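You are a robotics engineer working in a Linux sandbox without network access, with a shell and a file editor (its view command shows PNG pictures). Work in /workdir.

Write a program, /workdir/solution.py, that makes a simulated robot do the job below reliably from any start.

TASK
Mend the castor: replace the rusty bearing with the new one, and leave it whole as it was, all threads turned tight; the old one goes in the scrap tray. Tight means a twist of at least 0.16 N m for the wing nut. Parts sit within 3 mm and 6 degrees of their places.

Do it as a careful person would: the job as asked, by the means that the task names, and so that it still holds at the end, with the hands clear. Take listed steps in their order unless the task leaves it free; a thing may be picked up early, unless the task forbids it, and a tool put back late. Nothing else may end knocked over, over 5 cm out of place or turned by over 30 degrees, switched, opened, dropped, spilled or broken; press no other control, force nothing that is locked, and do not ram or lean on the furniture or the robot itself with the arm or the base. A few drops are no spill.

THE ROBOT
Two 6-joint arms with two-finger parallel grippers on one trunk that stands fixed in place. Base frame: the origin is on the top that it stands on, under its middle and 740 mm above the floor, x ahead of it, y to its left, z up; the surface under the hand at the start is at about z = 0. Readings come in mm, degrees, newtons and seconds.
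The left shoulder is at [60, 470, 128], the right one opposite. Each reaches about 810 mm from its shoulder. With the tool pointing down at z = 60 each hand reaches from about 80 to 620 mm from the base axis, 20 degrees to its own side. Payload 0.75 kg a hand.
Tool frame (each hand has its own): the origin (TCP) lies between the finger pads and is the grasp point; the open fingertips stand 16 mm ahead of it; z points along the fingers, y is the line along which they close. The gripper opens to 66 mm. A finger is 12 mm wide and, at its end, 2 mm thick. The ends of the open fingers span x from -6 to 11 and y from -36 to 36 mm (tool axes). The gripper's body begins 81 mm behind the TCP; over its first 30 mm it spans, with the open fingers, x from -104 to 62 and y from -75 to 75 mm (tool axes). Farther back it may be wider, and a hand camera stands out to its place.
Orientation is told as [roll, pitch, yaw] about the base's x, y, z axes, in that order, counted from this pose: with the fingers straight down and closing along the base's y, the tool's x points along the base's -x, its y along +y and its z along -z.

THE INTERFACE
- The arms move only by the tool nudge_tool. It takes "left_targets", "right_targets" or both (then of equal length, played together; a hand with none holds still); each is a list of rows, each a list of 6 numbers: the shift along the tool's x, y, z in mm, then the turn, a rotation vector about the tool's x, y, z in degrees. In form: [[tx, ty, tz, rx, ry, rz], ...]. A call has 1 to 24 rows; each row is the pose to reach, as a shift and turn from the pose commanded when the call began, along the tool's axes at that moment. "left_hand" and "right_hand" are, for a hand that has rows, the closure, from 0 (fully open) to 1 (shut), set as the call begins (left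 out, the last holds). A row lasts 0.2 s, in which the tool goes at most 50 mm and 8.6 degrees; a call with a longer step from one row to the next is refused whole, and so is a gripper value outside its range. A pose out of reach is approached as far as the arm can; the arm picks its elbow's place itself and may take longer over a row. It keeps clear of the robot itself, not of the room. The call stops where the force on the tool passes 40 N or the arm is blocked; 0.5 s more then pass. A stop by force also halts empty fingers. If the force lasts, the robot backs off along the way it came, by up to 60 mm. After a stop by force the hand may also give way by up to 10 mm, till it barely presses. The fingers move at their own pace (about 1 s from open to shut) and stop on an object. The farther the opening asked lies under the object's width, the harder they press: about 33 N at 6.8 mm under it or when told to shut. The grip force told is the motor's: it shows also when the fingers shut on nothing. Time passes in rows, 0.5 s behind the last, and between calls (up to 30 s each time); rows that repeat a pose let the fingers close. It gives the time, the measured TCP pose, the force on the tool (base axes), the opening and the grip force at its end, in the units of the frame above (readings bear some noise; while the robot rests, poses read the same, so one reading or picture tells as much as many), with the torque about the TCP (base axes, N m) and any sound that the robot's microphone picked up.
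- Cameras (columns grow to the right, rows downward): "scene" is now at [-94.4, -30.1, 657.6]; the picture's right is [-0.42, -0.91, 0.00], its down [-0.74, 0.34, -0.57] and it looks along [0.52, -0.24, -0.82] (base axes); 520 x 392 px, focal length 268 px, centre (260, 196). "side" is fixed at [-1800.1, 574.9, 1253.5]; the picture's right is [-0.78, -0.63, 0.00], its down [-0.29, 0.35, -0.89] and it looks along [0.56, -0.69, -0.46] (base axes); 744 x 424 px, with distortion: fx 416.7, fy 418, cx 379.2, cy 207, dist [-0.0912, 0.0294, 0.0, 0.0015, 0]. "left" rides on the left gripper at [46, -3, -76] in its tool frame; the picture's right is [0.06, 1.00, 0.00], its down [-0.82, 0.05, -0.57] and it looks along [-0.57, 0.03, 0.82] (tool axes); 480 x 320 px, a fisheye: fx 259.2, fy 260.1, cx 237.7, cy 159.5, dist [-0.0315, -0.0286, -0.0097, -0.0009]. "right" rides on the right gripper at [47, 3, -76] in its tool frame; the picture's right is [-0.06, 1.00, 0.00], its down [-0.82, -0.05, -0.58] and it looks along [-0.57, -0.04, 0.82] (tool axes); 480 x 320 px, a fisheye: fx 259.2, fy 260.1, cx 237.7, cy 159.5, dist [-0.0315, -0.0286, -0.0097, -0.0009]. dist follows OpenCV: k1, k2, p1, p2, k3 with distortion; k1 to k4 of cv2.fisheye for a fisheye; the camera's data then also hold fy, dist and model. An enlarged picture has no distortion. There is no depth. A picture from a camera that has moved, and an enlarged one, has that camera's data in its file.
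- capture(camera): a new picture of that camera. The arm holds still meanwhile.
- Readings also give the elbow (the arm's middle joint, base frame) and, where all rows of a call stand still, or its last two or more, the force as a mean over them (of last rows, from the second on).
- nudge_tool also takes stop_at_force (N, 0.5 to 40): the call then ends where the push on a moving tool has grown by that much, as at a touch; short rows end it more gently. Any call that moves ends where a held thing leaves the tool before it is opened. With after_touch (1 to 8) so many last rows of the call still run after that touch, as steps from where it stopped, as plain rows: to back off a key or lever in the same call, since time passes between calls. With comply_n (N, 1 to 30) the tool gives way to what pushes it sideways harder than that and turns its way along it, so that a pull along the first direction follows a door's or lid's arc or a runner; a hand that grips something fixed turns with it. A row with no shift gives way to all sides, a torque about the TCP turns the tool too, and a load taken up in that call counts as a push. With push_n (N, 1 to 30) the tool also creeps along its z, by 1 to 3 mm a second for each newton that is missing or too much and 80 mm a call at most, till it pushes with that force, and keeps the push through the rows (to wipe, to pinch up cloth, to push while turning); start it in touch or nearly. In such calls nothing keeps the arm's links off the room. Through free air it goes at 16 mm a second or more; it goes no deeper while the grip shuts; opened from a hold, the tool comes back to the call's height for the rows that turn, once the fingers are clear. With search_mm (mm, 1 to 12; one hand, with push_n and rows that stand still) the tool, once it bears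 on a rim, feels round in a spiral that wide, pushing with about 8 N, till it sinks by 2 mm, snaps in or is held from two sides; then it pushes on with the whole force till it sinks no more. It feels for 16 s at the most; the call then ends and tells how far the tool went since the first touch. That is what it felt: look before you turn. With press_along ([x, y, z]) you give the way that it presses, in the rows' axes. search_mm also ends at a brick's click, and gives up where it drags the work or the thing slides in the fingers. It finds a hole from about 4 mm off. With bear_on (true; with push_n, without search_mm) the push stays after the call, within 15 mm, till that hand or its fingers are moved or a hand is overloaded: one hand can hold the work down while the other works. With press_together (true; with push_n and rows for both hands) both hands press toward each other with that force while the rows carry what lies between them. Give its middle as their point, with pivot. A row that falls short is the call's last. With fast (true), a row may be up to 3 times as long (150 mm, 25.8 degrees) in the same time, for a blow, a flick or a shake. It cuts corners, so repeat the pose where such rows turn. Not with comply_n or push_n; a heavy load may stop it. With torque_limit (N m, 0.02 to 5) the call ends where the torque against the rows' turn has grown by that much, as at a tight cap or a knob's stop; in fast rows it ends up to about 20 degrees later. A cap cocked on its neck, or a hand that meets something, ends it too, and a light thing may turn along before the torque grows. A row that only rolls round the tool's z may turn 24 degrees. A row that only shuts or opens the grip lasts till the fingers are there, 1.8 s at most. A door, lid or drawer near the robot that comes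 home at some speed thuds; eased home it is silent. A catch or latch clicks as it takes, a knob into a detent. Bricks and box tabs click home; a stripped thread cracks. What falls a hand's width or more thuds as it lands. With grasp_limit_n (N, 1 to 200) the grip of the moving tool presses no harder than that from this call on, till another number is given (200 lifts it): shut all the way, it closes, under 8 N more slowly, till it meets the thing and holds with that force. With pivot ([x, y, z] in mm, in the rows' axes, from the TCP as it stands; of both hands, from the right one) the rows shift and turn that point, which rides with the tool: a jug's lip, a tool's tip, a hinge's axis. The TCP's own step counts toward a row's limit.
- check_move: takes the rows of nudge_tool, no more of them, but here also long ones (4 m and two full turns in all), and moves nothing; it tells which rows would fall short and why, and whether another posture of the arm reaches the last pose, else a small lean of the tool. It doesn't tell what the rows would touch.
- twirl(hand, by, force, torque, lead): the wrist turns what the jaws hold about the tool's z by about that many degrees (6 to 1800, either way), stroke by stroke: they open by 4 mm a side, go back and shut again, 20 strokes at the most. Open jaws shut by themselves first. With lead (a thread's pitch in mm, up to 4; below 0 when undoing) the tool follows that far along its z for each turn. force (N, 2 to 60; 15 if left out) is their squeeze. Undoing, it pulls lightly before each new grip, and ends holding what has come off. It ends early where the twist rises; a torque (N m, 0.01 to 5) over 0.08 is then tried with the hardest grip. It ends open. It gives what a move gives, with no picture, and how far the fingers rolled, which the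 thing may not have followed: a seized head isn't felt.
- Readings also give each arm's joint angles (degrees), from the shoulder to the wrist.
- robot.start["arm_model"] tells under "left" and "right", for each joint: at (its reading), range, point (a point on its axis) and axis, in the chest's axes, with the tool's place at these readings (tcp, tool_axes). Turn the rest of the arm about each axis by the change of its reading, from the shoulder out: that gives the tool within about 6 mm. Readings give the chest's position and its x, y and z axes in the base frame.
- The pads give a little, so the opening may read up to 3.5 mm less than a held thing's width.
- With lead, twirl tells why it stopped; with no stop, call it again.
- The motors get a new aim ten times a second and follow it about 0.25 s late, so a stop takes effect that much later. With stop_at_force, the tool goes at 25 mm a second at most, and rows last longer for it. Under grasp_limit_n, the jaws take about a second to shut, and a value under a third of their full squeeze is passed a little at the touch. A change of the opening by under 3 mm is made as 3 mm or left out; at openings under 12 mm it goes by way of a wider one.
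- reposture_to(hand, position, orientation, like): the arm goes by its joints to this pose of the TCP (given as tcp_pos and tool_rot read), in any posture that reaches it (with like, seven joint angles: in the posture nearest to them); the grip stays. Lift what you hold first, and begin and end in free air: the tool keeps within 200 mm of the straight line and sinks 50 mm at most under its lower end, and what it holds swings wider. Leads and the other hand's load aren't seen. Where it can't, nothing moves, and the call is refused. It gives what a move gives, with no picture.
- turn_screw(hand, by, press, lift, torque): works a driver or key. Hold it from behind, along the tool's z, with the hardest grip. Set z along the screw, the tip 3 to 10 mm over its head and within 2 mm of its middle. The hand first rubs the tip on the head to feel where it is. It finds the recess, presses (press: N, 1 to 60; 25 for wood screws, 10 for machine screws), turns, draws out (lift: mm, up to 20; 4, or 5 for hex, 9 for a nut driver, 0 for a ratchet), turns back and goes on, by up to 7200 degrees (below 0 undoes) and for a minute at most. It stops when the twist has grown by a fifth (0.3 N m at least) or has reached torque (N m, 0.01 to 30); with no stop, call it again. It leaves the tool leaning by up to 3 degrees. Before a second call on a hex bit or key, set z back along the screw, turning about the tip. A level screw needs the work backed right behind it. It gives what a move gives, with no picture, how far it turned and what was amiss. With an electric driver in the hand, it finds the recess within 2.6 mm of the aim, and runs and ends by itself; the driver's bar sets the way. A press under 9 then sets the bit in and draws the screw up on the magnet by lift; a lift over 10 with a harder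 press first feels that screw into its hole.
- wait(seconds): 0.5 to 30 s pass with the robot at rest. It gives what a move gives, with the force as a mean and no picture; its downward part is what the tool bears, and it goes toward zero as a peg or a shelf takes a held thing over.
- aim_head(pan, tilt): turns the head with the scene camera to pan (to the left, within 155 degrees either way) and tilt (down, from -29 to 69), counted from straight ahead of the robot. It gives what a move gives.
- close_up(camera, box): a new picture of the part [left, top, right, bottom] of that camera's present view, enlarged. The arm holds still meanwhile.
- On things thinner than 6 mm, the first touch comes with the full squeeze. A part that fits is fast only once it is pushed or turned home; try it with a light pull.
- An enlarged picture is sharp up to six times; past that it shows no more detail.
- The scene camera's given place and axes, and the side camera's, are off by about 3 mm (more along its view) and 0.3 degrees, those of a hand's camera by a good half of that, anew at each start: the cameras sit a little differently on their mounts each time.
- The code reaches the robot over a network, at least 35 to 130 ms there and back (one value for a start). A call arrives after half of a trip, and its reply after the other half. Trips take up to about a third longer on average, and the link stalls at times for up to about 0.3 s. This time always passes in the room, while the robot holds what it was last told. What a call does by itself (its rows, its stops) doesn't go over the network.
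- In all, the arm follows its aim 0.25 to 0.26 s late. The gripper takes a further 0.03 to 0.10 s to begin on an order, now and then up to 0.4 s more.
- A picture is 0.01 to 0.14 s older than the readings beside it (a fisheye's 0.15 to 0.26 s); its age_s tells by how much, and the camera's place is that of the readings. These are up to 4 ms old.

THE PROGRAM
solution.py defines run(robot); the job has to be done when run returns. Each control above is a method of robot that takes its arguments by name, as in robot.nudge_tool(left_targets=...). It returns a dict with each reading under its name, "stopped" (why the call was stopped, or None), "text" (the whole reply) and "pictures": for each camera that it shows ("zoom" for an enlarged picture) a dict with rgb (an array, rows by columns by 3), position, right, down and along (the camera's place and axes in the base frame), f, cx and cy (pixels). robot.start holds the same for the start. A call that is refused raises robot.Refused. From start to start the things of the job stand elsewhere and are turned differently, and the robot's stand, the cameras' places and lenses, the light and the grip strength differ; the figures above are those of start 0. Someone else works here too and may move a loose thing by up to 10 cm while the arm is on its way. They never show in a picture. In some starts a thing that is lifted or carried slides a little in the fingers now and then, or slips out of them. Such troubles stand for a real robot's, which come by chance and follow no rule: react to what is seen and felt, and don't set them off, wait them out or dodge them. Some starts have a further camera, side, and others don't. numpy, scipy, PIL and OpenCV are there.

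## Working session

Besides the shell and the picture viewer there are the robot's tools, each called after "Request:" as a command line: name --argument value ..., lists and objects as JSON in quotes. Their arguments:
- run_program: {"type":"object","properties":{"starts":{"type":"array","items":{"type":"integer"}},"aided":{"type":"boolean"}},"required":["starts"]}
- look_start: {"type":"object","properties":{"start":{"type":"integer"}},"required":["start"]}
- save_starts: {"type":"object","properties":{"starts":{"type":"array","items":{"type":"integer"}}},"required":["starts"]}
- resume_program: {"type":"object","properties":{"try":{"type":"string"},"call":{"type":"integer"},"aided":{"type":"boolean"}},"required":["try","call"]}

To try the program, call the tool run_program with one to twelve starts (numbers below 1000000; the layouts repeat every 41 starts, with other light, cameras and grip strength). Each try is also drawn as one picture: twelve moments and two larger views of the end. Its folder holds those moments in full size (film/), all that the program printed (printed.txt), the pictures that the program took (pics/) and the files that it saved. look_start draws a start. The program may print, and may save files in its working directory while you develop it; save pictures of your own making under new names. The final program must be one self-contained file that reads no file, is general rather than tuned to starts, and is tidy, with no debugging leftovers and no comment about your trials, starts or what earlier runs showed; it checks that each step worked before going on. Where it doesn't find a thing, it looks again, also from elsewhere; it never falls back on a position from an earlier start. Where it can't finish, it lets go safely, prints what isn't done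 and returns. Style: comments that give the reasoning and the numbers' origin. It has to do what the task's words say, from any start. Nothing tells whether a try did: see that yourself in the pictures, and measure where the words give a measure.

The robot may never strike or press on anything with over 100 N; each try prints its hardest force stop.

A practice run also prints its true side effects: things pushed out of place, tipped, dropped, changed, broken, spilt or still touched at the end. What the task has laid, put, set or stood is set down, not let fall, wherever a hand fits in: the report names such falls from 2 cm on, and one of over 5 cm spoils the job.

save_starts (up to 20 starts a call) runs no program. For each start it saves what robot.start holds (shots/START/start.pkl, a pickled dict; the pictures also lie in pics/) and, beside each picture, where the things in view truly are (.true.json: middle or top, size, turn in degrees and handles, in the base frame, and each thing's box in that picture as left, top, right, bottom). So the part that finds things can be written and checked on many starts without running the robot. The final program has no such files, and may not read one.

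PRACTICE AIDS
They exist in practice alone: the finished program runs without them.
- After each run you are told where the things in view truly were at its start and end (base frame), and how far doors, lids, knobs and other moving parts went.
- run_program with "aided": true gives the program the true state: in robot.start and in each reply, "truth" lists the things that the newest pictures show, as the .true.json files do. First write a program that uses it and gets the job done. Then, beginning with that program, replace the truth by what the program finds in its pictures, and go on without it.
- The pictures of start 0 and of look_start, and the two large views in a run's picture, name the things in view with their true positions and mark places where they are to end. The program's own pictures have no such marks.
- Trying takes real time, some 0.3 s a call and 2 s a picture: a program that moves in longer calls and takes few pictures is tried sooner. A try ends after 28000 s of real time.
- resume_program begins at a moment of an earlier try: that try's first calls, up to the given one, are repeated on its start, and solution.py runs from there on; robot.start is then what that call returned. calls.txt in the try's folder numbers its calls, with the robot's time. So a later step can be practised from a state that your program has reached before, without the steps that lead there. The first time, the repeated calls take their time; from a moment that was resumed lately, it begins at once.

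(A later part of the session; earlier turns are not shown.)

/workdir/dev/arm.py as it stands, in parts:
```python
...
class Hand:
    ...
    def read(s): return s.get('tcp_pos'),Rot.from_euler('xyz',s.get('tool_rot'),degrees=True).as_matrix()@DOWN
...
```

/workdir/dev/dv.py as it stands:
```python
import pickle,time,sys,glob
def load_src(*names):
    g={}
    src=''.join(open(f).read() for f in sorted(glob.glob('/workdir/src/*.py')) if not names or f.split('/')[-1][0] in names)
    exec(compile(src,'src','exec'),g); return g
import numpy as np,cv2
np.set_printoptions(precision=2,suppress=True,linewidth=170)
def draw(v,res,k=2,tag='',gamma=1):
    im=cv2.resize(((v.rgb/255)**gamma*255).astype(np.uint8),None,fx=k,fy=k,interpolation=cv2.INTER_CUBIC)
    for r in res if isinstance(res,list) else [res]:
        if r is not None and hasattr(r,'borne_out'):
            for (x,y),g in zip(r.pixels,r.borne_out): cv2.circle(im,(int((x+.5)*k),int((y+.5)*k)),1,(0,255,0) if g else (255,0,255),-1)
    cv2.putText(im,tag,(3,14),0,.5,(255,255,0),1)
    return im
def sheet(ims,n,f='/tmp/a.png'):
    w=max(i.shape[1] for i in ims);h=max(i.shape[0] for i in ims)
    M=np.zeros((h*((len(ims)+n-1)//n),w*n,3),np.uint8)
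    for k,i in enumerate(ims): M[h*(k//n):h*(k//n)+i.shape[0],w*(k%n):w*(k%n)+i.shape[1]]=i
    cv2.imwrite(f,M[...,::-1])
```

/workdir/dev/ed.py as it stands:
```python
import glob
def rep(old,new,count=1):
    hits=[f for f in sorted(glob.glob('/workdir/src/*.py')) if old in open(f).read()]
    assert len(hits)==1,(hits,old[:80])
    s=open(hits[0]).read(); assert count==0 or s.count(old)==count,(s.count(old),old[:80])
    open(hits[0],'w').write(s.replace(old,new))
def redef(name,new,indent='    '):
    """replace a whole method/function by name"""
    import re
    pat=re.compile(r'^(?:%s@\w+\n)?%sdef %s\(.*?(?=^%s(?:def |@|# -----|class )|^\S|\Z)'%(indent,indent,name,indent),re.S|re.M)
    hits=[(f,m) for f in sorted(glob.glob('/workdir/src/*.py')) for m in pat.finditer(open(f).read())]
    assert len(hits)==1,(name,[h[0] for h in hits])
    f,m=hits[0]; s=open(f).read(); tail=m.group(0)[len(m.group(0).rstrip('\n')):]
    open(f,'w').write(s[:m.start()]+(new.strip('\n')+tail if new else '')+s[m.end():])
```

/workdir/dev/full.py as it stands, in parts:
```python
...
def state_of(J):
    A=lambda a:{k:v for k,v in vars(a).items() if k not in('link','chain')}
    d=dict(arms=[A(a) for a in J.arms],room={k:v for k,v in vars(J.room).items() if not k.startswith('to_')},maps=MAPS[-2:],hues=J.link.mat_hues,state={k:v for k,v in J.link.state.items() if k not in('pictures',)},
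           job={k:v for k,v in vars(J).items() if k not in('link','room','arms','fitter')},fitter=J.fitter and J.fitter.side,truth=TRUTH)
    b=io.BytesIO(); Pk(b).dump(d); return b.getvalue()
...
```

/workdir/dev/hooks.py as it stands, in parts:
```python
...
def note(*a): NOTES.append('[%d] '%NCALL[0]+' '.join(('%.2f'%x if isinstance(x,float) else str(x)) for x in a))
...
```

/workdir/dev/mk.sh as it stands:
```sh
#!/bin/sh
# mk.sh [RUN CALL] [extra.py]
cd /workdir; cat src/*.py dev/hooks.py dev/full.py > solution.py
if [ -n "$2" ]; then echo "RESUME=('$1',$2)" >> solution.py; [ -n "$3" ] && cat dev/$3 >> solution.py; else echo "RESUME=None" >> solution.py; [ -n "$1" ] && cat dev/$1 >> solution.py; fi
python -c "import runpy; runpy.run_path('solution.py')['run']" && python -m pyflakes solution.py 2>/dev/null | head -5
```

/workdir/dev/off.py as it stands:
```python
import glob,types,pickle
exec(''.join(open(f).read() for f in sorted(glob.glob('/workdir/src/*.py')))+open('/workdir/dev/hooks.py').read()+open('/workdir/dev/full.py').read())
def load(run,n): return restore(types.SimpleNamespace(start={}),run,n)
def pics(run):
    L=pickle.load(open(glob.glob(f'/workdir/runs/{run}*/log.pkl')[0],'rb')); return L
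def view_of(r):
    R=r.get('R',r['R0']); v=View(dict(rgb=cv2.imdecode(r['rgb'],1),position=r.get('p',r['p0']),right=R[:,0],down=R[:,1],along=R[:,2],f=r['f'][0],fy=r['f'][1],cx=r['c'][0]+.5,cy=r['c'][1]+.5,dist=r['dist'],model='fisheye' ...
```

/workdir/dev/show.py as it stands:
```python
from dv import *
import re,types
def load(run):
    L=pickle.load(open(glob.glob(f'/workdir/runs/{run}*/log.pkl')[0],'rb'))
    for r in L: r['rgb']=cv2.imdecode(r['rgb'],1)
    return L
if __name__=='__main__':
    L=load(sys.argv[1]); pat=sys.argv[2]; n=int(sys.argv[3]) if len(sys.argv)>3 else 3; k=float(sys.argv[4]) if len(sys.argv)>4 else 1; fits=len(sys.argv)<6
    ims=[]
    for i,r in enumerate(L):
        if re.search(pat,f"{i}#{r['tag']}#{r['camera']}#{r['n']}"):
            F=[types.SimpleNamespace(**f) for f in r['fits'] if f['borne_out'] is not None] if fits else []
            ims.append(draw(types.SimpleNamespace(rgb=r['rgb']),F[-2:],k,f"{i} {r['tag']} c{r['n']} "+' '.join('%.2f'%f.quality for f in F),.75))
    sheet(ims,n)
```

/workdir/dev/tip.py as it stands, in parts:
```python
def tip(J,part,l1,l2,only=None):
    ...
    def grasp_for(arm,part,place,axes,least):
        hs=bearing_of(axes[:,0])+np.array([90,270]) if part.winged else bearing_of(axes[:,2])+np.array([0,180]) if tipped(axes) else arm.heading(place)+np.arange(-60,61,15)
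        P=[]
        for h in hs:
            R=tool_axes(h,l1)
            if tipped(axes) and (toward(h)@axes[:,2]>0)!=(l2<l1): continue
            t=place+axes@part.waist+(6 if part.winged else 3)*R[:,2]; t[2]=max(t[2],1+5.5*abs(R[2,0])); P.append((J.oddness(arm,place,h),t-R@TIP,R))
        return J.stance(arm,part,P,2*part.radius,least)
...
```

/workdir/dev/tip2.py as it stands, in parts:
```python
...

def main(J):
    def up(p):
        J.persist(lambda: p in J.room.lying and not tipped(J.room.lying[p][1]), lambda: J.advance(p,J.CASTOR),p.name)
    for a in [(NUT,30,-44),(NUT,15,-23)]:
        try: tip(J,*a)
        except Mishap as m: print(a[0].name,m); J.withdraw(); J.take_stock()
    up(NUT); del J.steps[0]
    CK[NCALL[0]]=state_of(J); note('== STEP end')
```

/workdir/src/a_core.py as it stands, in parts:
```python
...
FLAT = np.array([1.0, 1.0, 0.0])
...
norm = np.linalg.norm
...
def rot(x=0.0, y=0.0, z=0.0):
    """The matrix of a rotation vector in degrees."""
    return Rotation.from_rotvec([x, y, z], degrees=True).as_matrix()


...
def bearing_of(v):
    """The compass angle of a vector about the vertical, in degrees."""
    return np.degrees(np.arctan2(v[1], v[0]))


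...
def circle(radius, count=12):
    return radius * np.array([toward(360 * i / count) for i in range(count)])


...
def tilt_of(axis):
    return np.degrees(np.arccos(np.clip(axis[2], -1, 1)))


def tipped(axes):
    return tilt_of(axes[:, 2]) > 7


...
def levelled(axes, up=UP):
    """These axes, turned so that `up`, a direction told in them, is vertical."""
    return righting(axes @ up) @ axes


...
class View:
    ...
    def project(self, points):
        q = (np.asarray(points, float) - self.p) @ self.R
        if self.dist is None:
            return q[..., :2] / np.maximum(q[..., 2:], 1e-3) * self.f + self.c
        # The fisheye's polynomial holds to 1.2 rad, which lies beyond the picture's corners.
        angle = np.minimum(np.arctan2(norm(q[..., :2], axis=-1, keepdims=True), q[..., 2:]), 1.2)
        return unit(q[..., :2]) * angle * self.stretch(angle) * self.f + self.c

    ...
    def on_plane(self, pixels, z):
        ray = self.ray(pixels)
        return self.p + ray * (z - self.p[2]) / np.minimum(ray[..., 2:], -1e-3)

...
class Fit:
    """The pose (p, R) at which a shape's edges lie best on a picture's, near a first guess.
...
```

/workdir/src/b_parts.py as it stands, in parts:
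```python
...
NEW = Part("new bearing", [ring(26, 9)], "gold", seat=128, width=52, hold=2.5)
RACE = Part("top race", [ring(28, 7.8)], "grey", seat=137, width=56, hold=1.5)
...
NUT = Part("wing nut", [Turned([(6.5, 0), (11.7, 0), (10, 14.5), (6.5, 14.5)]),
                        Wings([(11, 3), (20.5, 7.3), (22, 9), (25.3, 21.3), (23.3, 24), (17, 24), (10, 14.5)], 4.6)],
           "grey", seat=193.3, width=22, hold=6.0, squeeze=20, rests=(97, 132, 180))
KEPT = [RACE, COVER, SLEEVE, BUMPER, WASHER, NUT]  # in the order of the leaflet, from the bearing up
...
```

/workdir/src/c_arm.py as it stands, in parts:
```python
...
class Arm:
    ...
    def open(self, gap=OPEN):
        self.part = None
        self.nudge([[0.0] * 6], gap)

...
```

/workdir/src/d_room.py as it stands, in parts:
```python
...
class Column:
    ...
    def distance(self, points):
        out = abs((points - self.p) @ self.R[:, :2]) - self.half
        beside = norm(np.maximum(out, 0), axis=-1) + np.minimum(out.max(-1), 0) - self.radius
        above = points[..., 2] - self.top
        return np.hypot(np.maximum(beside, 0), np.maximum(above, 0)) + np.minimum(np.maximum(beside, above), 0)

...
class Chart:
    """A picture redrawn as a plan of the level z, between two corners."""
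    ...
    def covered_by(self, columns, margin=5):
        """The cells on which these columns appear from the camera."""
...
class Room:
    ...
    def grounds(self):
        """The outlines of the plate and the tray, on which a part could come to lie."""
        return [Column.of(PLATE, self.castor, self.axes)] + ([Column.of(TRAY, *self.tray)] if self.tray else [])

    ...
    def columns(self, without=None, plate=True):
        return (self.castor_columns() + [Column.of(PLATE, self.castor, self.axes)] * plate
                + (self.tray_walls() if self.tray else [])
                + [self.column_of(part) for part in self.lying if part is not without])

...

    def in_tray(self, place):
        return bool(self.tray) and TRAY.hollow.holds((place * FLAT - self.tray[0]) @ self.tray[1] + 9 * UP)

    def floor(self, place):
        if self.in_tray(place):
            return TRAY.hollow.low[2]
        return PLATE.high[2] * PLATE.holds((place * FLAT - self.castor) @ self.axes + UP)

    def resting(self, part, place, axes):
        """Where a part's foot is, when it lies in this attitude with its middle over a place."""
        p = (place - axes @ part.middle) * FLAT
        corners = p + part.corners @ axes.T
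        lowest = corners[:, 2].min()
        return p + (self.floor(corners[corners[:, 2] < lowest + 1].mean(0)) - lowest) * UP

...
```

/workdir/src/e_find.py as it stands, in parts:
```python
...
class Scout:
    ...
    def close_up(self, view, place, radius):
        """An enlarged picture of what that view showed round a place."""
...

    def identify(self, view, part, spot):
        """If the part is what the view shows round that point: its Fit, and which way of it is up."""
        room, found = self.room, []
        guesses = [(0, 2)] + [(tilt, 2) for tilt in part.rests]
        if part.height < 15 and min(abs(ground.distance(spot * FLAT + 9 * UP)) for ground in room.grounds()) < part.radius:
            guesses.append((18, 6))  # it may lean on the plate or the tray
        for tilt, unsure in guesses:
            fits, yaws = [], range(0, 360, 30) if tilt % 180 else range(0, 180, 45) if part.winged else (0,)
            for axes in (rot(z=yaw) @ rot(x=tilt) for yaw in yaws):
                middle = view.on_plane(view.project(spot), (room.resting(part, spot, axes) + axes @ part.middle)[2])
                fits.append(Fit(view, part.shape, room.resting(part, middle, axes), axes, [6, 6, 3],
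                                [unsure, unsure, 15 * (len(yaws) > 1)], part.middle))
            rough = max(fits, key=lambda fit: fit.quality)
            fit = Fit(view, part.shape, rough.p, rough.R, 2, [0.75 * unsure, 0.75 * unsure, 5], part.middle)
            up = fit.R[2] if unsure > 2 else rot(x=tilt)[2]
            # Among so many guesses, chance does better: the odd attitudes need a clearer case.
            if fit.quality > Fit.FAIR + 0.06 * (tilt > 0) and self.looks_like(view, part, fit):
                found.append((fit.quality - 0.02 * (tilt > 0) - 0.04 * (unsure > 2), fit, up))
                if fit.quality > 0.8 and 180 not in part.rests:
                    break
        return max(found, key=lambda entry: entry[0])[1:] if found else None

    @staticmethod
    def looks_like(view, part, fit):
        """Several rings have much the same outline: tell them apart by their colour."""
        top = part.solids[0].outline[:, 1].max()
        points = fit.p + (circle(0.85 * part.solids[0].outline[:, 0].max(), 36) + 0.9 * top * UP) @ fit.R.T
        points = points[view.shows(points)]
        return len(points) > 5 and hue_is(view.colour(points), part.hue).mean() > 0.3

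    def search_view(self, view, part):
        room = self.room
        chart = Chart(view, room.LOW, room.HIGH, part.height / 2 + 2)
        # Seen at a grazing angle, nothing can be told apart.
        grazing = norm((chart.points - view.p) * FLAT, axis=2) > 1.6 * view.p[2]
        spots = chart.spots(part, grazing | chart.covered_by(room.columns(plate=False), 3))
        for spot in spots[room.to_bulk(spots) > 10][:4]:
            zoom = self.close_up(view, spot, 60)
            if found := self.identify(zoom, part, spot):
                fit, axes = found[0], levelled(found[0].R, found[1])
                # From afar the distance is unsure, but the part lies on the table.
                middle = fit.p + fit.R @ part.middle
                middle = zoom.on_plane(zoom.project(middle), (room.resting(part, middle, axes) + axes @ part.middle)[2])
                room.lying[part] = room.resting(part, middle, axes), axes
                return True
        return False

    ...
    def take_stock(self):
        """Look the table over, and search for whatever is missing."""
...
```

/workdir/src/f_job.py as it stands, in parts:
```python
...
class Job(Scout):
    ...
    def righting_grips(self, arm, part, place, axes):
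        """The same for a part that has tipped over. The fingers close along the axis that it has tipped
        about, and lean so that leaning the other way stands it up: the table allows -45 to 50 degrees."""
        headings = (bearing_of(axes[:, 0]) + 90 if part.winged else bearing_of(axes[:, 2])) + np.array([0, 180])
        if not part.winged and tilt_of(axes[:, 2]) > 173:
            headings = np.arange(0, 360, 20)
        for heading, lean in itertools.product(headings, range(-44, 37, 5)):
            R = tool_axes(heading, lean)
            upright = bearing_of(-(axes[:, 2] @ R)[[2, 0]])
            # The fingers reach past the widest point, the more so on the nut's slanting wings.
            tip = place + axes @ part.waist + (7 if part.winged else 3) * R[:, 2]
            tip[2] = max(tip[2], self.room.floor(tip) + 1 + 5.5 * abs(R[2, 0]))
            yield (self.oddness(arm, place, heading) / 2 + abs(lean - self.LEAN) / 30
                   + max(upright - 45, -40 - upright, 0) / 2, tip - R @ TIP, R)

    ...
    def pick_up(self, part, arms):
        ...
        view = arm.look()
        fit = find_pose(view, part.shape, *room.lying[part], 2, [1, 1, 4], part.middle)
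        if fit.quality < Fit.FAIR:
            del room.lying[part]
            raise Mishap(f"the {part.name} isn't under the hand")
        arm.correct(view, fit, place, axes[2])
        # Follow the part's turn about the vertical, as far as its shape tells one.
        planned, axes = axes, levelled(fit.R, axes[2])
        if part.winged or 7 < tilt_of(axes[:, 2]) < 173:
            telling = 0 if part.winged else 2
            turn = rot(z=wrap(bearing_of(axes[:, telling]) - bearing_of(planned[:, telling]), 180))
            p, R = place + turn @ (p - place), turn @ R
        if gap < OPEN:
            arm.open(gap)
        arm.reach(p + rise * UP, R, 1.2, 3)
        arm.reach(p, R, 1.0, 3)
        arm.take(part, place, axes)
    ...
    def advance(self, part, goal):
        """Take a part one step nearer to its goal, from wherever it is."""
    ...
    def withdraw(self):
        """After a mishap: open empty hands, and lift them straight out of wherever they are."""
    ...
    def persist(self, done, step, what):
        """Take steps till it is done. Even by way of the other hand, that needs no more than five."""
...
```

```bash
cd /workdir; grep -vE "colour|trim|find_tray|swing" runs/058_start31/notes.txt | sed 's/ TRUE.*//' | cut -c1-200 | head -40; cd dev; python show.py 058 '#(check|search)' 8 0.42 nofit
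```

```text
[571] == TIP wing nut 30 -44
[574]   fit 0 check_load<check_ground wing nut q 0.81 moved [ 0.   0.4 -1.4 -0.4  0.3  0.4] p [234.  -83.8  74.2] tilt 74.5 yaw -157
[575]     r line<reach 6 tip [227.6 -68.8  21.7] F [-1.  2.  3.] Tz 0.05 gap 50.20 j7 -35 
[577]     r press<set_down 8 tip [228.9 -71.7  12.4] F [ -3. -10.   5.] Tz 0.04 gap 50.20 j7 -34 3
[578]     r open<set_down 1 tip [229.2 -71.9  10.5] F [-1. -8.  4.] Tz 0.01 gap 64.00 j7 -34 
[579]     r line<set_down 9 tip [227.7 -75.8  56.2] F [ 0.  0. -6.] Tz -0.04 gap 64.00 j7 -37 
[580]     r open<set_down 1 tip [227.8 -75.7  56.4] F [ 0.  1. -5.] Tz 0.00 gap 64.00 j7 -37 
[589]   fit 5 hand_views<take_stock Box q 0.73 moved [-5.7  8.8 -6.5  0.7 -0.1  0.1] p [341.3  79.4  -6.5] tilt 0.8 yaw -90
[589]   shift l [-1.6 -2.4  4.1] [-2.7  3.1 -0. ]
[592]   fit 7 hand_views<take_stock Box q 0.75 moved [-10.6  11.4 -10.7   0.6   0.8  -0.4] p [335.2  81.8 -10.7] tilt 1.0 yaw -91
[592]   shift l [ 1.1 -5.5  9.2] [-2.4  2.4 -0. ]
[598]   fit 11 hand_views<take_stock Box q 0.81 moved [ 2.6 -1.3 16.4 -0.7 -3.   0.3] p [353.7  67.2  16.5] tilt 3.1 yaw -90
[598]   shift r [ -1.8  -1.4 -13.9] [ 2.7  2.3 -0. ]
[605]   fit 16 hand_views<take_stock Box q 0.88 moved [-2.5  9.1  8.8  0.3  1.  -0.7] p [343.   79.1   8.8] tilt 1.0 yaw -91
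[605]   shift l [ -7.4  -3.8 -10.4] [-2.3  2.  -0. ]
[611]   fit 20 hand_views<take_stock Box q 0.75 moved [-4.3 -2.  -8.3  0.4 -0.3  0.1] p [343.   68.   -8.3] tilt 0.5 yaw -90
[611]   shift r [-1.   1.9 15.2] [ 1.7 -0.4  0. ]
[616]   fit 23 hand_views<take_stock Box q 0.78 moved [-7.3 -9.  -1.9 -0.5  0.4 -0. ] p [339.1  59.8  -1.9] tilt 0.6 yaw -90
[616]   shift r [-4.9 -3.9  0.1] [1.3 1.7 0. ]
[621]   fit 26 hand_views<take_stock Box q 1.00 moved [-6.1  8.3 -0.7  0.7 -0.5 -0. ] p [341.4  78.8  -0.7] tilt 0.8 yaw -90
[621]   shift l [-0.1 -2.3 -1.3] [-2.6  3.6 -0. ]
[629]   fit 31 hand_views<take_stock Box q 0.93 moved [ 2.7 -1.4 18.9 -1.  -2.8  0.2] p [353.4  66.7  19. ] tilt 3.0 yaw -90
[629]   shift r [ -2.5  -2.  -13.2] [ 3.  2. -0.]
[633] == TIPPED wing nut {'name': 'wing nut', 'centre': [244.0, -69.0, 11.0], 'size': [51.0, 23.0, 24.0], 'yaw': 18.0, 'tilt': 90, 'foot_top_z': [-9.0, 30.0]} None
[633] == TIP wing nut 15 -23
```

View /tmp/a.png

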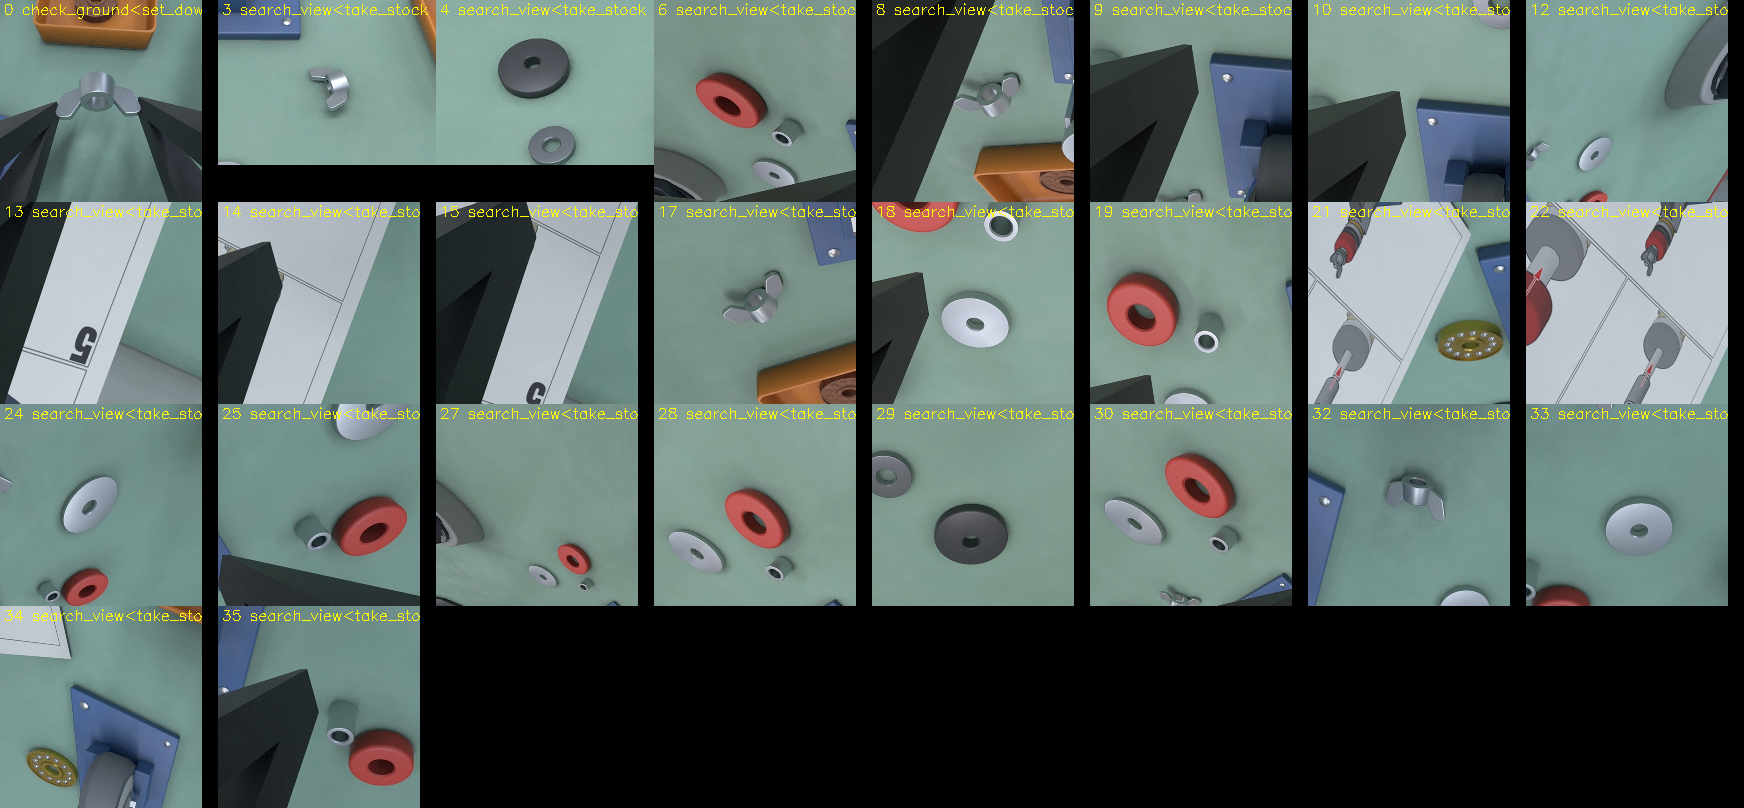

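```bash
cd /workdir; cat > /tmp/e.py <<'E'
from ed import *
rep('rests=(97, 132, 180)','rests=(90, 132, 180)')
redef('identify','''    def identify(self, view, part, spot):
        """If the part is what the view shows round that point: its Fit, and which way of it is up."""
        room, found = self.room, []
        guesses = [(rot(x=tilt), 2) for tilt in (0, *part.rests)]  # attitudes, and how unsure they are
        if part.winged:
            guesses += [(rot(x=90) @ rot(z=spin), 6) for spin in (-16, 16)]  # rolled till a wing touches
        elif any(abs(ground.distance(spot * FLAT)) < part.radius for ground in room.grounds(top=99)):
            guesses.append((rot(x=18), 6))  # leaning on the plate or the tray
        for attitude, unsure in guesses:
            yaws = range(0, 360, 30) if abs(attitude[2, 2]) < 0.99 else range(0, 180, 45) if part.winged else (0,)
            fits = [Fit(view, part.shape, self.sighted(view, part, spot, axes), axes, [6, 6, 3],
                        [unsure, unsure, 15 * (len(yaws) > 1)], part.middle)
                    for axes in (rot(z=yaw) @ attitude for yaw in yaws)]
            rough = max(fits, key=lambda fit: fit.quality)
            fit = Fit(view, part.shape, rough.p, rough.R, 2, [0.75 * unsure, 0.75 * unsure, 5], part.middle)
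            # Among so many guesses, chance does better: the odd attitudes need a clearer case.
            if fit.quality > Fit.FAIR + 0.06 * tipped(attitude) and self.looks_like(view, part, fit):
                found.append((fit.quality - 0.02 * tipped(attitude) - 0.03 * (unsure > 2), fit,
                              fit.R[2] if unsure > 2 else attitude[2]))
                if fit.quality > 0.8 and 180 not in part.rests:
                    break
        return max(found, key=lambda entry: entry[0])[1:] if found else None

    def sighted(self, view, part, point, axes):
        """Where a part lies whose middle is seen toward this point: from afar, its distance is unsure."""
        height = (self.room.resting(part, point, axes) + axes @ part.middle)[2]
        return self.room.resting(part, view.on_plane(view.project(point), height), axes)
''')
rep('''        elif any(abs(ground.distance(spot * FLAT)) < part.radius for ground in room.grounds(top=99)):
''','''        elif len({room.floor(spot + aside) for aside in circle(part.radius)}) > 1:
''')
redef('search_view','''    def search_view(self, view, part):
        room = self.room
        chart = Chart(view, room.LOW, room.HIGH, part.height / 2 + 2)
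        # Seen at a grazing angle, nothing can be told apart.
        grazing = norm((chart.points - view.p) * FLAT, axis=2) > 1.6 * view.p[2]
        spots = chart.spots(part, grazing | chart.covered_by(room.columns(plate=False), 3))
        for spot in [spot for spot in spots[room.to_bulk(spots) > 10] if not room.taken(spot)][:4]:
            zoom = self.close_up(view, spot, 60)
            if found := self.identify(zoom, part, spot):
                fit, axes = found[0], levelled(found[0].R, found[1])
                place = self.sighted(zoom, part, fit.p + fit.R @ part.middle, axes)
                if not room.taken(place + axes @ part.middle):
                    room.lying[part] = place, axes
                    return True
        return False
''')
rep('''    def in_tray(self, place):''','''    def taken(self, place):
        """Whether a known part lies there; the race and the cover could pass for each other."""
        return any(norm((p + R @ part.middle - place) * FLAT) < 0.8 * part.radius for part, (p, R) in self.lying.items())

    def in_tray(self, place):''')
rep('''        headings = (bearing_of(axes[:, 0]) + 90 if part.winged else bearing_of(axes[:, 2])) + np.array([0, 180])
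        if not part.winged and tilt_of(axes[:, 2]) > 173:
            headings = np.arange(0, 360, 20)
''','''        headings = bearing_of(axes[:, 2]) + np.array([0, 180])
        if tipped(-axes) is False:
            headings = bearing_of(axes[:, 0]) + np.arange(90, 450, 180 if part.winged else 20)
'''.replace('tipped(-axes) is False','not tipped(-axes)'))
rep('''            # The fingers reach past the widest point, the more so on the nut's slanting wings.
            tip = place + axes @ part.waist + (7 if part.winged else 3) * R[:, 2]
''','''            # The fingers reach a little past the widest point. A wing of the nut lies right on the table.
            tip = place + axes @ part.waist + 3 * R[:, 2]
            if part.winged:
                tip = (tip + 3 * R[:, 2]) * FLAT
''')
rep('''        if part.winged or 7 < tilt_of(axes[:, 2]) < 173:''','''        if part.winged or tipped(axes) and tipped(-axes):''')
E
cd dev; PYTHONPATH=. python /tmp/e.py; cd ..; cat > /tmp/f.py <<'E'
exec(open('/workdir/dev/off.py').read()); J=load('058',633); L=pics('058'); room=J.room
for i in (3,8,17,32):
    v=view_of(L[i]); t=time.time(); NOTES.clear(); f=J.identify(v,NUT,np.array([241,-68,14.]))
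    print(i,time.time()-t,f and (f[0].quality,f[0].p,tilt_of(f[0].R[:,2]),bearing_of(f[0].R[:,0]),f[1].round(2).tolist()))
    print(' '.join(l.split(' q ')[1][:4] for l in NOTES if ' q ' in l))
E
python /tmp/f.py; python - <<'E'
s=open('/workdir/dev/tip.py').read()
s=s.replace("hs=bearing_of(axes[:,0])+np.array([90,270]) if part.winged else bearing_of(axes[:,2])+np.array([0,180]) if tipped(axes) else","hs=bearing_of(axes[:,2])+np.array([0,180]) if tipped(axes) else bearing_of(axes[:,0])+np.array([90,270]) if part.winged else")
s=s.replace("t[2]=max(t[2],","t[2]=max(0 if part.winged and tipped(axes) else t[2],")
open('/workdir/dev/tip.py','w').write(s)
open('/workdir/dev/tip2.py','w').write(s+'''
def main(J):
    def up(p):
        J.persist(lambda: p in J.room.lying and not tipped(J.room.lying[p][1]), lambda: J.advance(p,J.CASTOR),p.name)
    def t(*a):
        try: tip(J,*a)
        except Mishap as m: print(a[0].name,m); J.withdraw(); J.take_stock()
    del J.steps[0]
    up(NUT); t(NUT,30,-44); t(NUT,15,-27); up(NUT); t(RACE,-44,62); t(NEW,-44,62)
    CK[NCALL[0]]=state_of(J); note('== STEP end')
''')
E
dev/mk.sh 058 633 tip2.py
```

```text
3 3.645890951156616 (np.float64(0.6348547717842324), array([246.5, -81.2,  11.5]), np.float64(91.47685900863131), np.float64(-161.35470880381564), [0.34, 0.94, -0.03])
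0.63 0.63
8 3.5496792793273926 (np.float64(0.7916111850865513), array([240.1, -77.6,   8.6]), np.float64(89.89301958171392), np.float64(-164.2479110272238), [0.36, 0.93, 0.0])
0.52 0.52 0.52 0.54 0.54 0.58 0.80 0.79 0.79
17 3.664954423904419 (np.float64(0.6873239436619721), array([245.3, -75.1,   3.7]), np.float64(86.46837084726347), np.float64(-163.03992993751777), [0.36, 0.93, 0.06])
0.67 0.57 0.69
32 3.9049220085144043 None
```

Request:
resume_program --try "058_start31" --call 633 --aided true

```text
start 31: the program ran to its end; ended at 1289 s after 113 calls; force stops 0; side effects: none; picture: runs/059_start31/film.png
truly, at the start (base frame, mm): new bearing middle [436.0, 76.0, 5.0], turned 11.0 degrees; top race middle [350.0, 70.0, 141.0], turned -90.0 degrees; dust cover middle [350.0, 70.0, 151.0], turned -90.0 degrees; steel sleeve middle [350.0, 70.0, 172.0], turned -90.0 degrees; red bumper middle [350.0, 70.0, 168.0], turned -90.0 degrees; thick washer middle [350.0, 70.0, 190.0], turned -90.0 degrees; wing nut middle [350.0, 70.0, 206.0], turned -90.0 degrees; rusty bearing middle [350.0, 70.0, 133.0], turned -90.0 degrees; castor scrap top [290.0, -212.0, 4.0], turned 103.0 degrees; letter o tile middle [320.0, 515.0, 29.0], turned -90.0 degrees; rupee tile middle [235.0, 515.0, 29.0], turned -90.0 degrees; figure nine tile middle [320.0, 585.0, 29.0], turned -90.0 degrees; letter y tile middle [235.0, 585.0, 29.0], turned -90.0 degrees; figure one tile middle [405.0, 585.0, 29.0], turned -90.0 degrees; tile stand middle [320.0, 585.0, 8.0], turned -90.0 degrees; letter i tile middle [320.0, 655.0, 29.0], turned -90.0 degrees
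truly, at the end (base frame, mm): new bearing middle [436.0, 76.0, 5.0], turned 11.0 degrees; top race middle [151.0, 19.0, 4.0], turned -145.0 degrees; dust cover middle [435.0, 241.0, 6.0], turned 41.0 degrees; steel sleeve middle [219.0, 107.0, 15.0], turned 57.0 degrees; red bumper middle [171.0, 140.0, 11.0], turned -116.0 degrees; thick washer middle [357.0, 215.0, 3.0], turned -74.0 degrees; wing nut middle [272.0, 202.0, 12.0], turned 81.0 degrees; rusty bearing middle [293.0, -213.0, 9.0], turned -143.0 degrees; castor scrap top [290.0, -212.0, 4.0], turned 103.0 degrees; scrap tray middle [290.0, -212.0, 14.0], turned 103.0 degrees; letter o tile middle [320.0, 515.0, 29.0], turned -90.0 degrees; leaflet middle [529.0, -262.0, 133.0], turned -82.0 degrees; figure one tile middle [405.0, 585.0, 29.0], turned -90.0 degrees; rupee tile middle [235.0, 515.0, 29.0], turned -90.0 degrees; green pump head middle [277.0, -660.0, 14.0], turned -90.0 degrees; valve ball middle [410.0, -650.0, 44.0], turned -90.0 degrees
wing nut: stopped in row 1 (left hand): the held thing left the tool; the commanded pose is now the measured one
wing nut: the wing nut has moved
wing nut a pose is out of reach
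wing nut {'name': 'wing nut', 'centre': [228.0, -31.0, 10.0], 'size': [51.0, 23.0, 24.0], 'yaw': -11.0, 'tilt': 133, 'foot_top_z': [-7.0, 26.0]} 131.99999999999957
wing nut: the wing nut has left the fingers
top race no hand can get at the top race
new bearing no hand can get at the new bearing
left [('new bearing', 'on the castor')] calls 746 pics 32 real 169 cpu 30
```

```bash
cd /workdir; grep -vE "colour|trim|find_tray|swing|shift" runs/059_start31/notes.txt | sed 's/ moved \[[^]]*\]//' | awk '!(/identify/ && p ~ /identify/){print p} {p=$0}' | cut -c1-170 | head -100; cd dev; python show.py 059 '#(check|search|spot|pick)' 7 0.5 nofit
```

```text
[633] == STEP wing nut lost -> on the castor t 1087 cpu 0
[639]   fit 2 identify<search_view wing nut q 0.65 p [246.6 -81.2  11.2] tilt 91.0 yaw -161 TRUE [244.0, -69.0, 11.0] -9.00 18.00 90
[639] == STEP wing nut lying -> on the castor t 1095 cpu 4
[642]   fit 3 spot_lying<pick_up wing nut q 0.18 p [246.5 -76.1  11. ] tilt 91.2 yaw -159 TRUE [244.0, -69.0, 11.0] -9.00 18.00 90
[642]   fit 3 spot_lying<pick_up wing nut q 0.22 p [249.5 -79.9   6. ] tilt 89.3 yaw -156 TRUE [244.0, -69.0, 11.0] -9.00 18.00 90
[642]   fit 3 spot_lying<pick_up wing nut q 0.21 p [249.7 -80.3   5.3] tilt 89.0 yaw -156 TRUE [244.0, -69.0, 11.0] -9.00 18.00 90
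[642]   fit 3 spot_lying<pick_up wing nut q 0.22 p [249.6 -80.9   4.3] tilt 89.1 yaw -156 TRUE [244.0, -69.0, 11.0] -9.00 18.00 90
[642]   fit 3 spot_lying<pick_up wing nut q 0.22 p [249.5 -80.9   4.2] tilt 88.8 yaw -156 TRUE [244.0, -69.0, 11.0] -9.00 18.00 90
[642]   fit 3 spot_lying<pick_up wing nut q 0.12 p [262.5 -75.3   9.8] tilt 91.2 yaw -163 TRUE [244.0, -69.0, 11.0] -9.00 18.00 90
[642]   fit 3 spot_lying<pick_up wing nut q 0.11 p [262.7 -75.2   9.6] tilt 91.2 yaw -163 TRUE [244.0, -69.0, 11.0] -9.00 18.00 90
[642]   fit 3 spot_lying<pick_up wing nut q 0.10 p [252.3 -83.4  23.7] tilt 90.9 yaw -158 TRUE [244.0, -69.0, 11.0] -9.00 18.00 90
[642]   fit 3 spot_lying<pick_up wing nut q 0.10 p [252.4 -83.1  23.8] tilt 90.9 yaw -158 TRUE [244.0, -69.0, 11.0] -9.00 18.00 90
[642]   fit 3 spot_lying<pick_up wing nut q 0.87 p [231.9 -87.9  11.2] tilt 90.2 yaw -164 TRUE [244.0, -69.0, 11.0] -9.00 18.00 90
[642]   fit 3 spot_lying<pick_up wing nut q 0.87 p [231.9 -88.   11. ] tilt 90.0 yaw -164 TRUE [244.0, -69.0, 11.0] -9.00 18.00 90
[643]     l line<reach 6 tip [243.2 -64.7  30.5] F [-0. 10.  2.] Tz -0.06 gap 66.00 j7 8 
[645]   fit 4 pick_up<advance wing nut q 0.75 p [245.7 -81.5  11.9] tilt 90.9 yaw -165 TRUE [244.0, -69.0, 11.0] -9.00 18.00 90
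[646]     l line<reach 2 tip [240.3 -67.1  30.9] F [  2. -10.  -2.] Tz 0.12 gap 66.00 j7 -1 
[649]     l line<reach 4 tip [241.3 -65.5   9.6] F [-2. -1.  4.] Tz 0.06 gap 66.00 j7 -2 
[652] STOP stopped in row 1 (left hand): the held thing left the tool; the commanded pose is now the measured one
[652] !! MISHAP stopped in row 1 (left hand): the held thing left the tool; the commanded pose is now the measured one take<pick_up<advance<persist
[652]     l take<pick_up 1 tip [245.3 -64.1   3.7] F [ 0.  2. -0.] Tz 0.05 gap 0.00 j7 -1 
[653]     l open<withdraw 1 tip [243.8 -64.4   4.3] F [-1. -2.  1.] Tz 0.13 gap 65.70 j7 -2 
[654]     l line<withdraw 6 tip [245.3 -61.   54.1] F [ 0. -1. -5.] Tz -0.06 gap 65.70 j7 -1 
[654] == STEP wing nut lying -> on the castor t 1124 cpu 5
[656]   fit 5 spot_lying<pick_up wing nut q 0.05 p [243.4 -81.4  12.5] tilt 91.3 yaw -165 TRUE [248.0, -96.0, 12.0] 0.00 30.00 0
[656]   fit 5 spot_lying<pick_up wing nut q 0.08 p [253.  -83.3  17.9] tilt 91.3 yaw -166 TRUE [248.0, -96.0, 12.0] 0.00 30.00 0
[656]   fit 5 spot_lying<pick_up wing nut q 0.12 p [256.4 -85.4  22.4] tilt 91.3 yaw -165 TRUE [248.0, -96.0, 12.0] 0.00 30.00 0
[656]   fit 5 spot_lying<pick_up wing nut q 0.19 p [244.7 -99.5   6.1] tilt 88.8 yaw -170 TRUE [248.0, -96.0, 12.0] 0.00 30.00 0
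[656]   fit 5 spot_lying<pick_up wing nut q 0.17 p [ 244.9 -100.     5.7] tilt 88.6 yaw -169 TRUE [248.0, -96.0, 12.0] 0.00 30.00 0
[656]   fit 5 spot_lying<pick_up wing nut q 0.10 p [259.3 -79.3  13.1] tilt 90.9 yaw -161 TRUE [248.0, -96.0, 12.0] 0.00 30.00 0
[656]   fit 5 spot_lying<pick_up wing nut q 0.14 p [262.5 -80.4  16.3] tilt 91.0 yaw -164 TRUE [248.0, -96.0, 12.0] 0.00 30.00 0
[656]   fit 5 spot_lying<pick_up wing nut q 0.13 p [255.9 -84.8  24.3] tilt 91.0 yaw -162 TRUE [248.0, -96.0, 12.0] 0.00 30.00 0
[656]   fit 5 spot_lying<pick_up wing nut q 0.10 p [256.2 -84.6  22.9] tilt 91.1 yaw -165 TRUE [248.0, -96.0, 12.0] 0.00 30.00 0
[656]   fit 5 spot_lying<pick_up wing nut q 0.13 p [240.  -85.4  18.4] tilt 90.8 yaw -169 TRUE [248.0, -96.0, 12.0] 0.00 30.00 0
[656]   fit 5 spot_lying<pick_up wing nut q 0.14 p [240.  -85.5  18.3] tilt 90.7 yaw -170 TRUE [248.0, -96.0, 12.0] 0.00 30.00 0
[656]   fit 5 spot_lying<pick_up wing nut q 0.14 p [240.8 -87.7  16.3] tilt 91.0 yaw -169 TRUE [248.0, -96.0, 12.0] 0.00 30.00 0
[656]   fit 5 spot_lying<pick_up wing nut q 0.15 p [240.8 -87.7  16.2] tilt 90.9 yaw -170 TRUE [248.0, -96.0, 12.0] 0.00 30.00 0
[656]   fit 5 spot_lying<pick_up wing nut q 0.04 p [239.6 -83.7   6.3] tilt 91.1 yaw -165 TRUE [248.0, -96.0, 12.0] 0.00 30.00 0
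[656]   fit 5 spot_lying<pick_up wing nut q 0.04 p [239.6 -83.6   6.4] tilt 91.1 yaw -165 TRUE [248.0, -96.0, 12.0] 0.00 30.00 0
[656]   fit 5 spot_lying<pick_up wing nut q 0.01 p [250.7 -76.6   1.9] tilt 91.0 yaw -164 TRUE [248.0, -96.0, 12.0] 0.00 30.00 0
[656]   fit 5 spot_lying<pick_up wing nut q 0.02 p [250.  -77.1   2.2] tilt 91.0 yaw -164 TRUE [248.0, -96.0, 12.0] 0.00 30.00 0
[656]   fit 5 spot_lying<pick_up wing nut q 0.14 p [262.9 -81.2  15.7] tilt 91.0 yaw -165 TRUE [248.0, -96.0, 12.0] 0.00 30.00 0
[656]   fit 5 spot_lying<pick_up wing nut q 0.13 p [262.9 -81.7  15.4] tilt 90.9 yaw -165 TRUE [248.0, -96.0, 12.0] 0.00 30.00 0
[656]   fit 5 spot_lying<pick_up wing nut q 0.14 p [262.5 -84.8  28.7] tilt 90.9 yaw -166 TRUE [248.0, -96.0, 12.0] 0.00 30.00 0
[656]   fit 5 spot_lying<pick_up wing nut q 0.13 p [261.8 -84.9  29.4] tilt 90.8 yaw -168 TRUE [248.0, -96.0, 12.0] 0.00 30.00 0
[656]   fit 5 spot_lying<pick_up wing nut q 0.13 p [260.5 -83.9  30.9] tilt 91.3 yaw -168 TRUE [248.0, -96.0, 12.0] 0.00 30.00 0
[656]   fit 5 spot_lying<pick_up wing nut q 0.16 p [257.3 -83.7  32.1] tilt 91.5 yaw -172 TRUE [248.0, -96.0, 12.0] 0.00 30.00 0
[656]   fit 5 spot_lying<pick_up wing nut q 0.24 p [244.3 -92.4  31.8] tilt 91.0 yaw -174 TRUE [248.0, -96.0, 12.0] 0.00 30.00 0
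[656]   fit 5 spot_lying<pick_up wing nut q 0.27 p [243.8 -92.7  31.6] tilt 90.8 yaw -176 TRUE [248.0, -96.0, 12.0] 0.00 30.00 0
[656]   fit 5 spot_lying<pick_up wing nut q 0.19 p [229.4 -94.9  33.9] tilt 90.6 yaw -164 TRUE [248.0, -96.0, 12.0] 0.00 30.00 0
[656]   fit 5 spot_lying<pick_up wing nut q 0.20 p [229.5 -95.   33.8] tilt 90.6 yaw -163 TRUE [248.0, -96.0, 12.0] 0.00 30.00 0
[656]   fit 5 spot_lying<pick_up wing nut q 0.13 p [223.4 -90.8  22.5] tilt 91.6 yaw -170 TRUE [248.0, -96.0, 12.0] 0.00 30.00 0
[656]   fit 5 spot_lying<pick_up wing nut q 0.13 p [223.2 -90.5  22.8] tilt 91.8 yaw -170 TRUE [248.0, -96.0, 12.0] 0.00 30.00 0
[656]   fit 5 spot_lying<pick_up wing nut q 0.04 p [222.4 -88.8  12. ] tilt 90.9 yaw -165 TRUE [248.0, -96.0, 12.0] 0.00 30.00 0
[656]   fit 5 spot_lying<pick_up wing nut q 0.04 p [222.3 -88.9  12.2] tilt 90.9 yaw -164 TRUE [248.0, -96.0, 12.0] 0.00 30.00 0
[656]   fit 5 spot_lying<pick_up wing nut q 0.01 p [226.7 -83.7   0.7] tilt 91.0 yaw -165 TRUE [248.0, -96.0, 12.0] 0.00 30.00 0
[656]   fit 5 spot_lying<pick_up wing nut q 0.02 p [226.9 -83.6   0.6] tilt 91.0 yaw -165 TRUE [248.0, -96.0, 12.0] 0.00 30.00 0
[656]   fit 5 spot_lying<pick_up wing nut q 0.03 p [233.  -81.5  -5. ] tilt 91.0 yaw -165 TRUE [248.0, -96.0, 12.0] 0.00 30.00 0
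[656]   fit 5 spot_lying<pick_up wing nut q 0.02 p [232.5 -81.8  -4.9] tilt 91.0 yaw -165 TRUE [248.0, -96.0, 12.0] 0.00 30.00 0
[656]   fit 5 spot_lying<pick_up wing nut q 0.00 p [243.8 -74.3 -10.9] tilt 91.0 yaw -165 TRUE [248.0, -96.0, 12.0] 0.00 30.00 0
[656]   fit 5 spot_lying<pick_up wing nut q 0.00 p [243.9 -74.4 -10.8] tilt 91.0 yaw -165 TRUE [248.0, -96.0, 12.0] 0.00 30.00 0
[656]   fit 5 spot_lying<pick_up wing nut q 0.02 p [252.9 -76.9  -3.8] tilt 91.0 yaw -165 TRUE [248.0, -96.0, 12.0] 0.00 30.00 0
[656]   fit 5 spot_lying<pick_up wing nut q 0.02 p [252.7 -79.5  -1.3] tilt 91.0 yaw -164 TRUE [248.0, -96.0, 12.0] 0.00 30.00 0
[656]   fit 5 spot_lying<pick_up wing nut q 0.04 p [267.5 -75.2   4.4] tilt 91.0 yaw -165 TRUE [248.0, -96.0, 12.0] 0.00 30.00 0
[656]   fit 5 spot_lying<pick_up wing nut q 0.04 p [268.9 -76.3   6. ] tilt 90.9 yaw -164 TRUE [248.0, -96.0, 12.0] 0.00 30.00 0
[656]   fit 5 identify<spot_lying wing nut q 0.78 p [245.9 -95.2   0.7] tilt 1.8 yaw 26 TRUE [248.0, -96.0, 12.0] 0.00 30.00 0
[656] !! MISHAP the wing nut has moved spot_lying<pick_up<advance<persist
[656] == TIP wing nut 30 -44
[661]   fit 6 spot_lying<pick_up wing nut q 0.10 p [242.9 -92.3   2.8] tilt 0.1 yaw 26 TRUE [248.0, -96.0, 12.0] 0.00 30.00 0
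[661]   fit 6 spot_lying<pick_up wing nut q 0.16 p [ 249.4 -104.7   -5.8] tilt 0.5 yaw 24 TRUE [248.0, -96.0, 12.0] 0.00 30.00 0
[661]   fit 6 spot_lying<pick_up wing nut q 0.17 p [ 249.3 -104.7   -6.1] tilt 0.9 yaw 23 TRUE [248.0, -96.0, 12.0] 0.00 30.00 0
[661]   fit 6 spot_lying<pick_up wing nut q 0.22 p [227.2 -99.2  -6.8] tilt 2.6 yaw 27 TRUE [248.0, -96.0, 12.0] 0.00 30.00 0
[661]   fit 6 spot_lying<pick_up wing nut q 0.65 p [ 232.5 -106.2   -7.7] tilt 2.2 yaw 31 TRUE [248.0, -96.0, 12.0] 0.00 30.00 0
[662]     r line<reach 7 tip [244.3 -93.1  29.3] F [1. 1. 4.] Tz 0.01 gap 64.00 j7 -95 
[664]   fit 7 pick_up<tip wing nut q 0.72 p [244.4 -94.8   3. ] tilt 0.3 yaw 30 TRUE [248.0, -96.0, 12.0] 0.00 30.00 0
[665]     r line<reach 2 tip [245.  -92.8  30.6] F [-5. -6.  1.] Tz -0.26 gap 64.00 j7 -98 
[667]     r line<reach 4 tip [246.  -92.   13.8] F [2. 1. 4.] Tz 0.01 gap 64.00 j7 -100 
[670]     r take<pick_up 1 tip [243.9 -92.8  16.5] F [-6. -5.  1.] Tz -0.05 gap 50.20 j7 -100 
[671]     r line<pick_up 6 tip [243.5 -94.7  71. ] F [-1.  0. -6.] Tz 0.02 gap 50.20 j7 -91 
[671] !! MISHAP a pose is out of reach travel<set_down<tip<t
[676] == TIP wing nut 15 -27
[678]   fit 10 check_load<check_ground wing nut q 0.79 p [222.5 -70.1  81.3] tilt 60.0 yaw -6 TRUE [234.0, -53.0, 89.0] 73.00 -7.00 61
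[679]     r line<reach 6 tip [217.2 -54.4  25.2] F [ 5. 10. -1.] Tz 0.11 gap 50.20 j7 -11 
[681]     r press<set_down 8 tip [216.6 -51.6  21.5] F [0. 1. 4.] Tz -0.01 gap 50.20 j7 -12 3
[682]     r press<set_down 8 tip [216.4 -50.8  14.8] F [2. 4. 6.] Tz 0.05 gap 50.20 j7 -12 3
[683]     r open<set_down 1 tip [215.5 -52.   12.7] F [2. 2. 3.] Tz 0.07 gap 64.00 j7 -12 
[684]     r line<set_down 8 tip [215.1 -55.6  57.7] F [ 0.  0. -5.] Tz -0.10 gap 64.00 j7 -12 
[685]     r open<set_down 1 tip [215.1 -55.5  58. ] F [ 0.  0. -5.] Tz -0.04 gap 64.00 j7 -12 
[690]   fit 13 identify<search_view wing nut q 0.77 p [224.3 -40.6  18. ] tilt 135.0 yaw 169 TRUE [228.0, -31.0, 10.0] -7.00 -11.00 133
[690] == TIPPED wing nut {'name': 'wing nut', 'centre': [228.0, -31.0, 10.0], 'size': [51.0, 23.0, 24.0], 'yaw': -11.0, 'tilt': 133, 'foot_top_z': [-7.0, 26.0]} (array([2
       [ 0.2,  0.7,  0.7],
       [ 0. ,  0.7, -0.7]]))
[690] == STEP wing nut lying -> on the castor t 1193 cpu 16
[693]   fit 14 spot_lying<pick_up wing nut q 0.62 p [233.6 -38.   14.7] tilt 132.0 yaw 166 TRUE [228.0, -31.0, 10.0] -7.00 -11.00 133
[693]   fit 14 spot_lying<pick_up wing nut q 0.59 p [233.6 -36.4  17.5] tilt 130.5 yaw 167 TRUE [228.0, -31.0, 10.0] -7.00 -11.00 133
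[693]   fit 14 spot_lying<pick_up wing nut q 0.60 p [233.6 -36.3  17.7] tilt 130.2 yaw 167 TRUE [228.0, -31.0, 10.0] -7.00 -11.00 133
[693]   fit 14 spot_lying<pick_up wing nut q 0.63 p [233.1 -36.5  17.1] tilt 130.3 yaw 163 TRUE [228.0, -31.0, 10.0] -7.00 -11.00 133
[693]   fit 14 spot_lying<pick_up wing nut q 0.65 p [233.1 -36.5  17.2] tilt 130.2 yaw 163 TRUE [228.0, -31.0, 10.0] -7.00 -11.00 133
[693]   fit 14 identify<spot_lying wing nut q 0.53 p [233.2 -37.   13.6] tilt 102.3 yaw 164 TRUE [228.0, -31.0, 10.0] -7.00 -11.00 133
```

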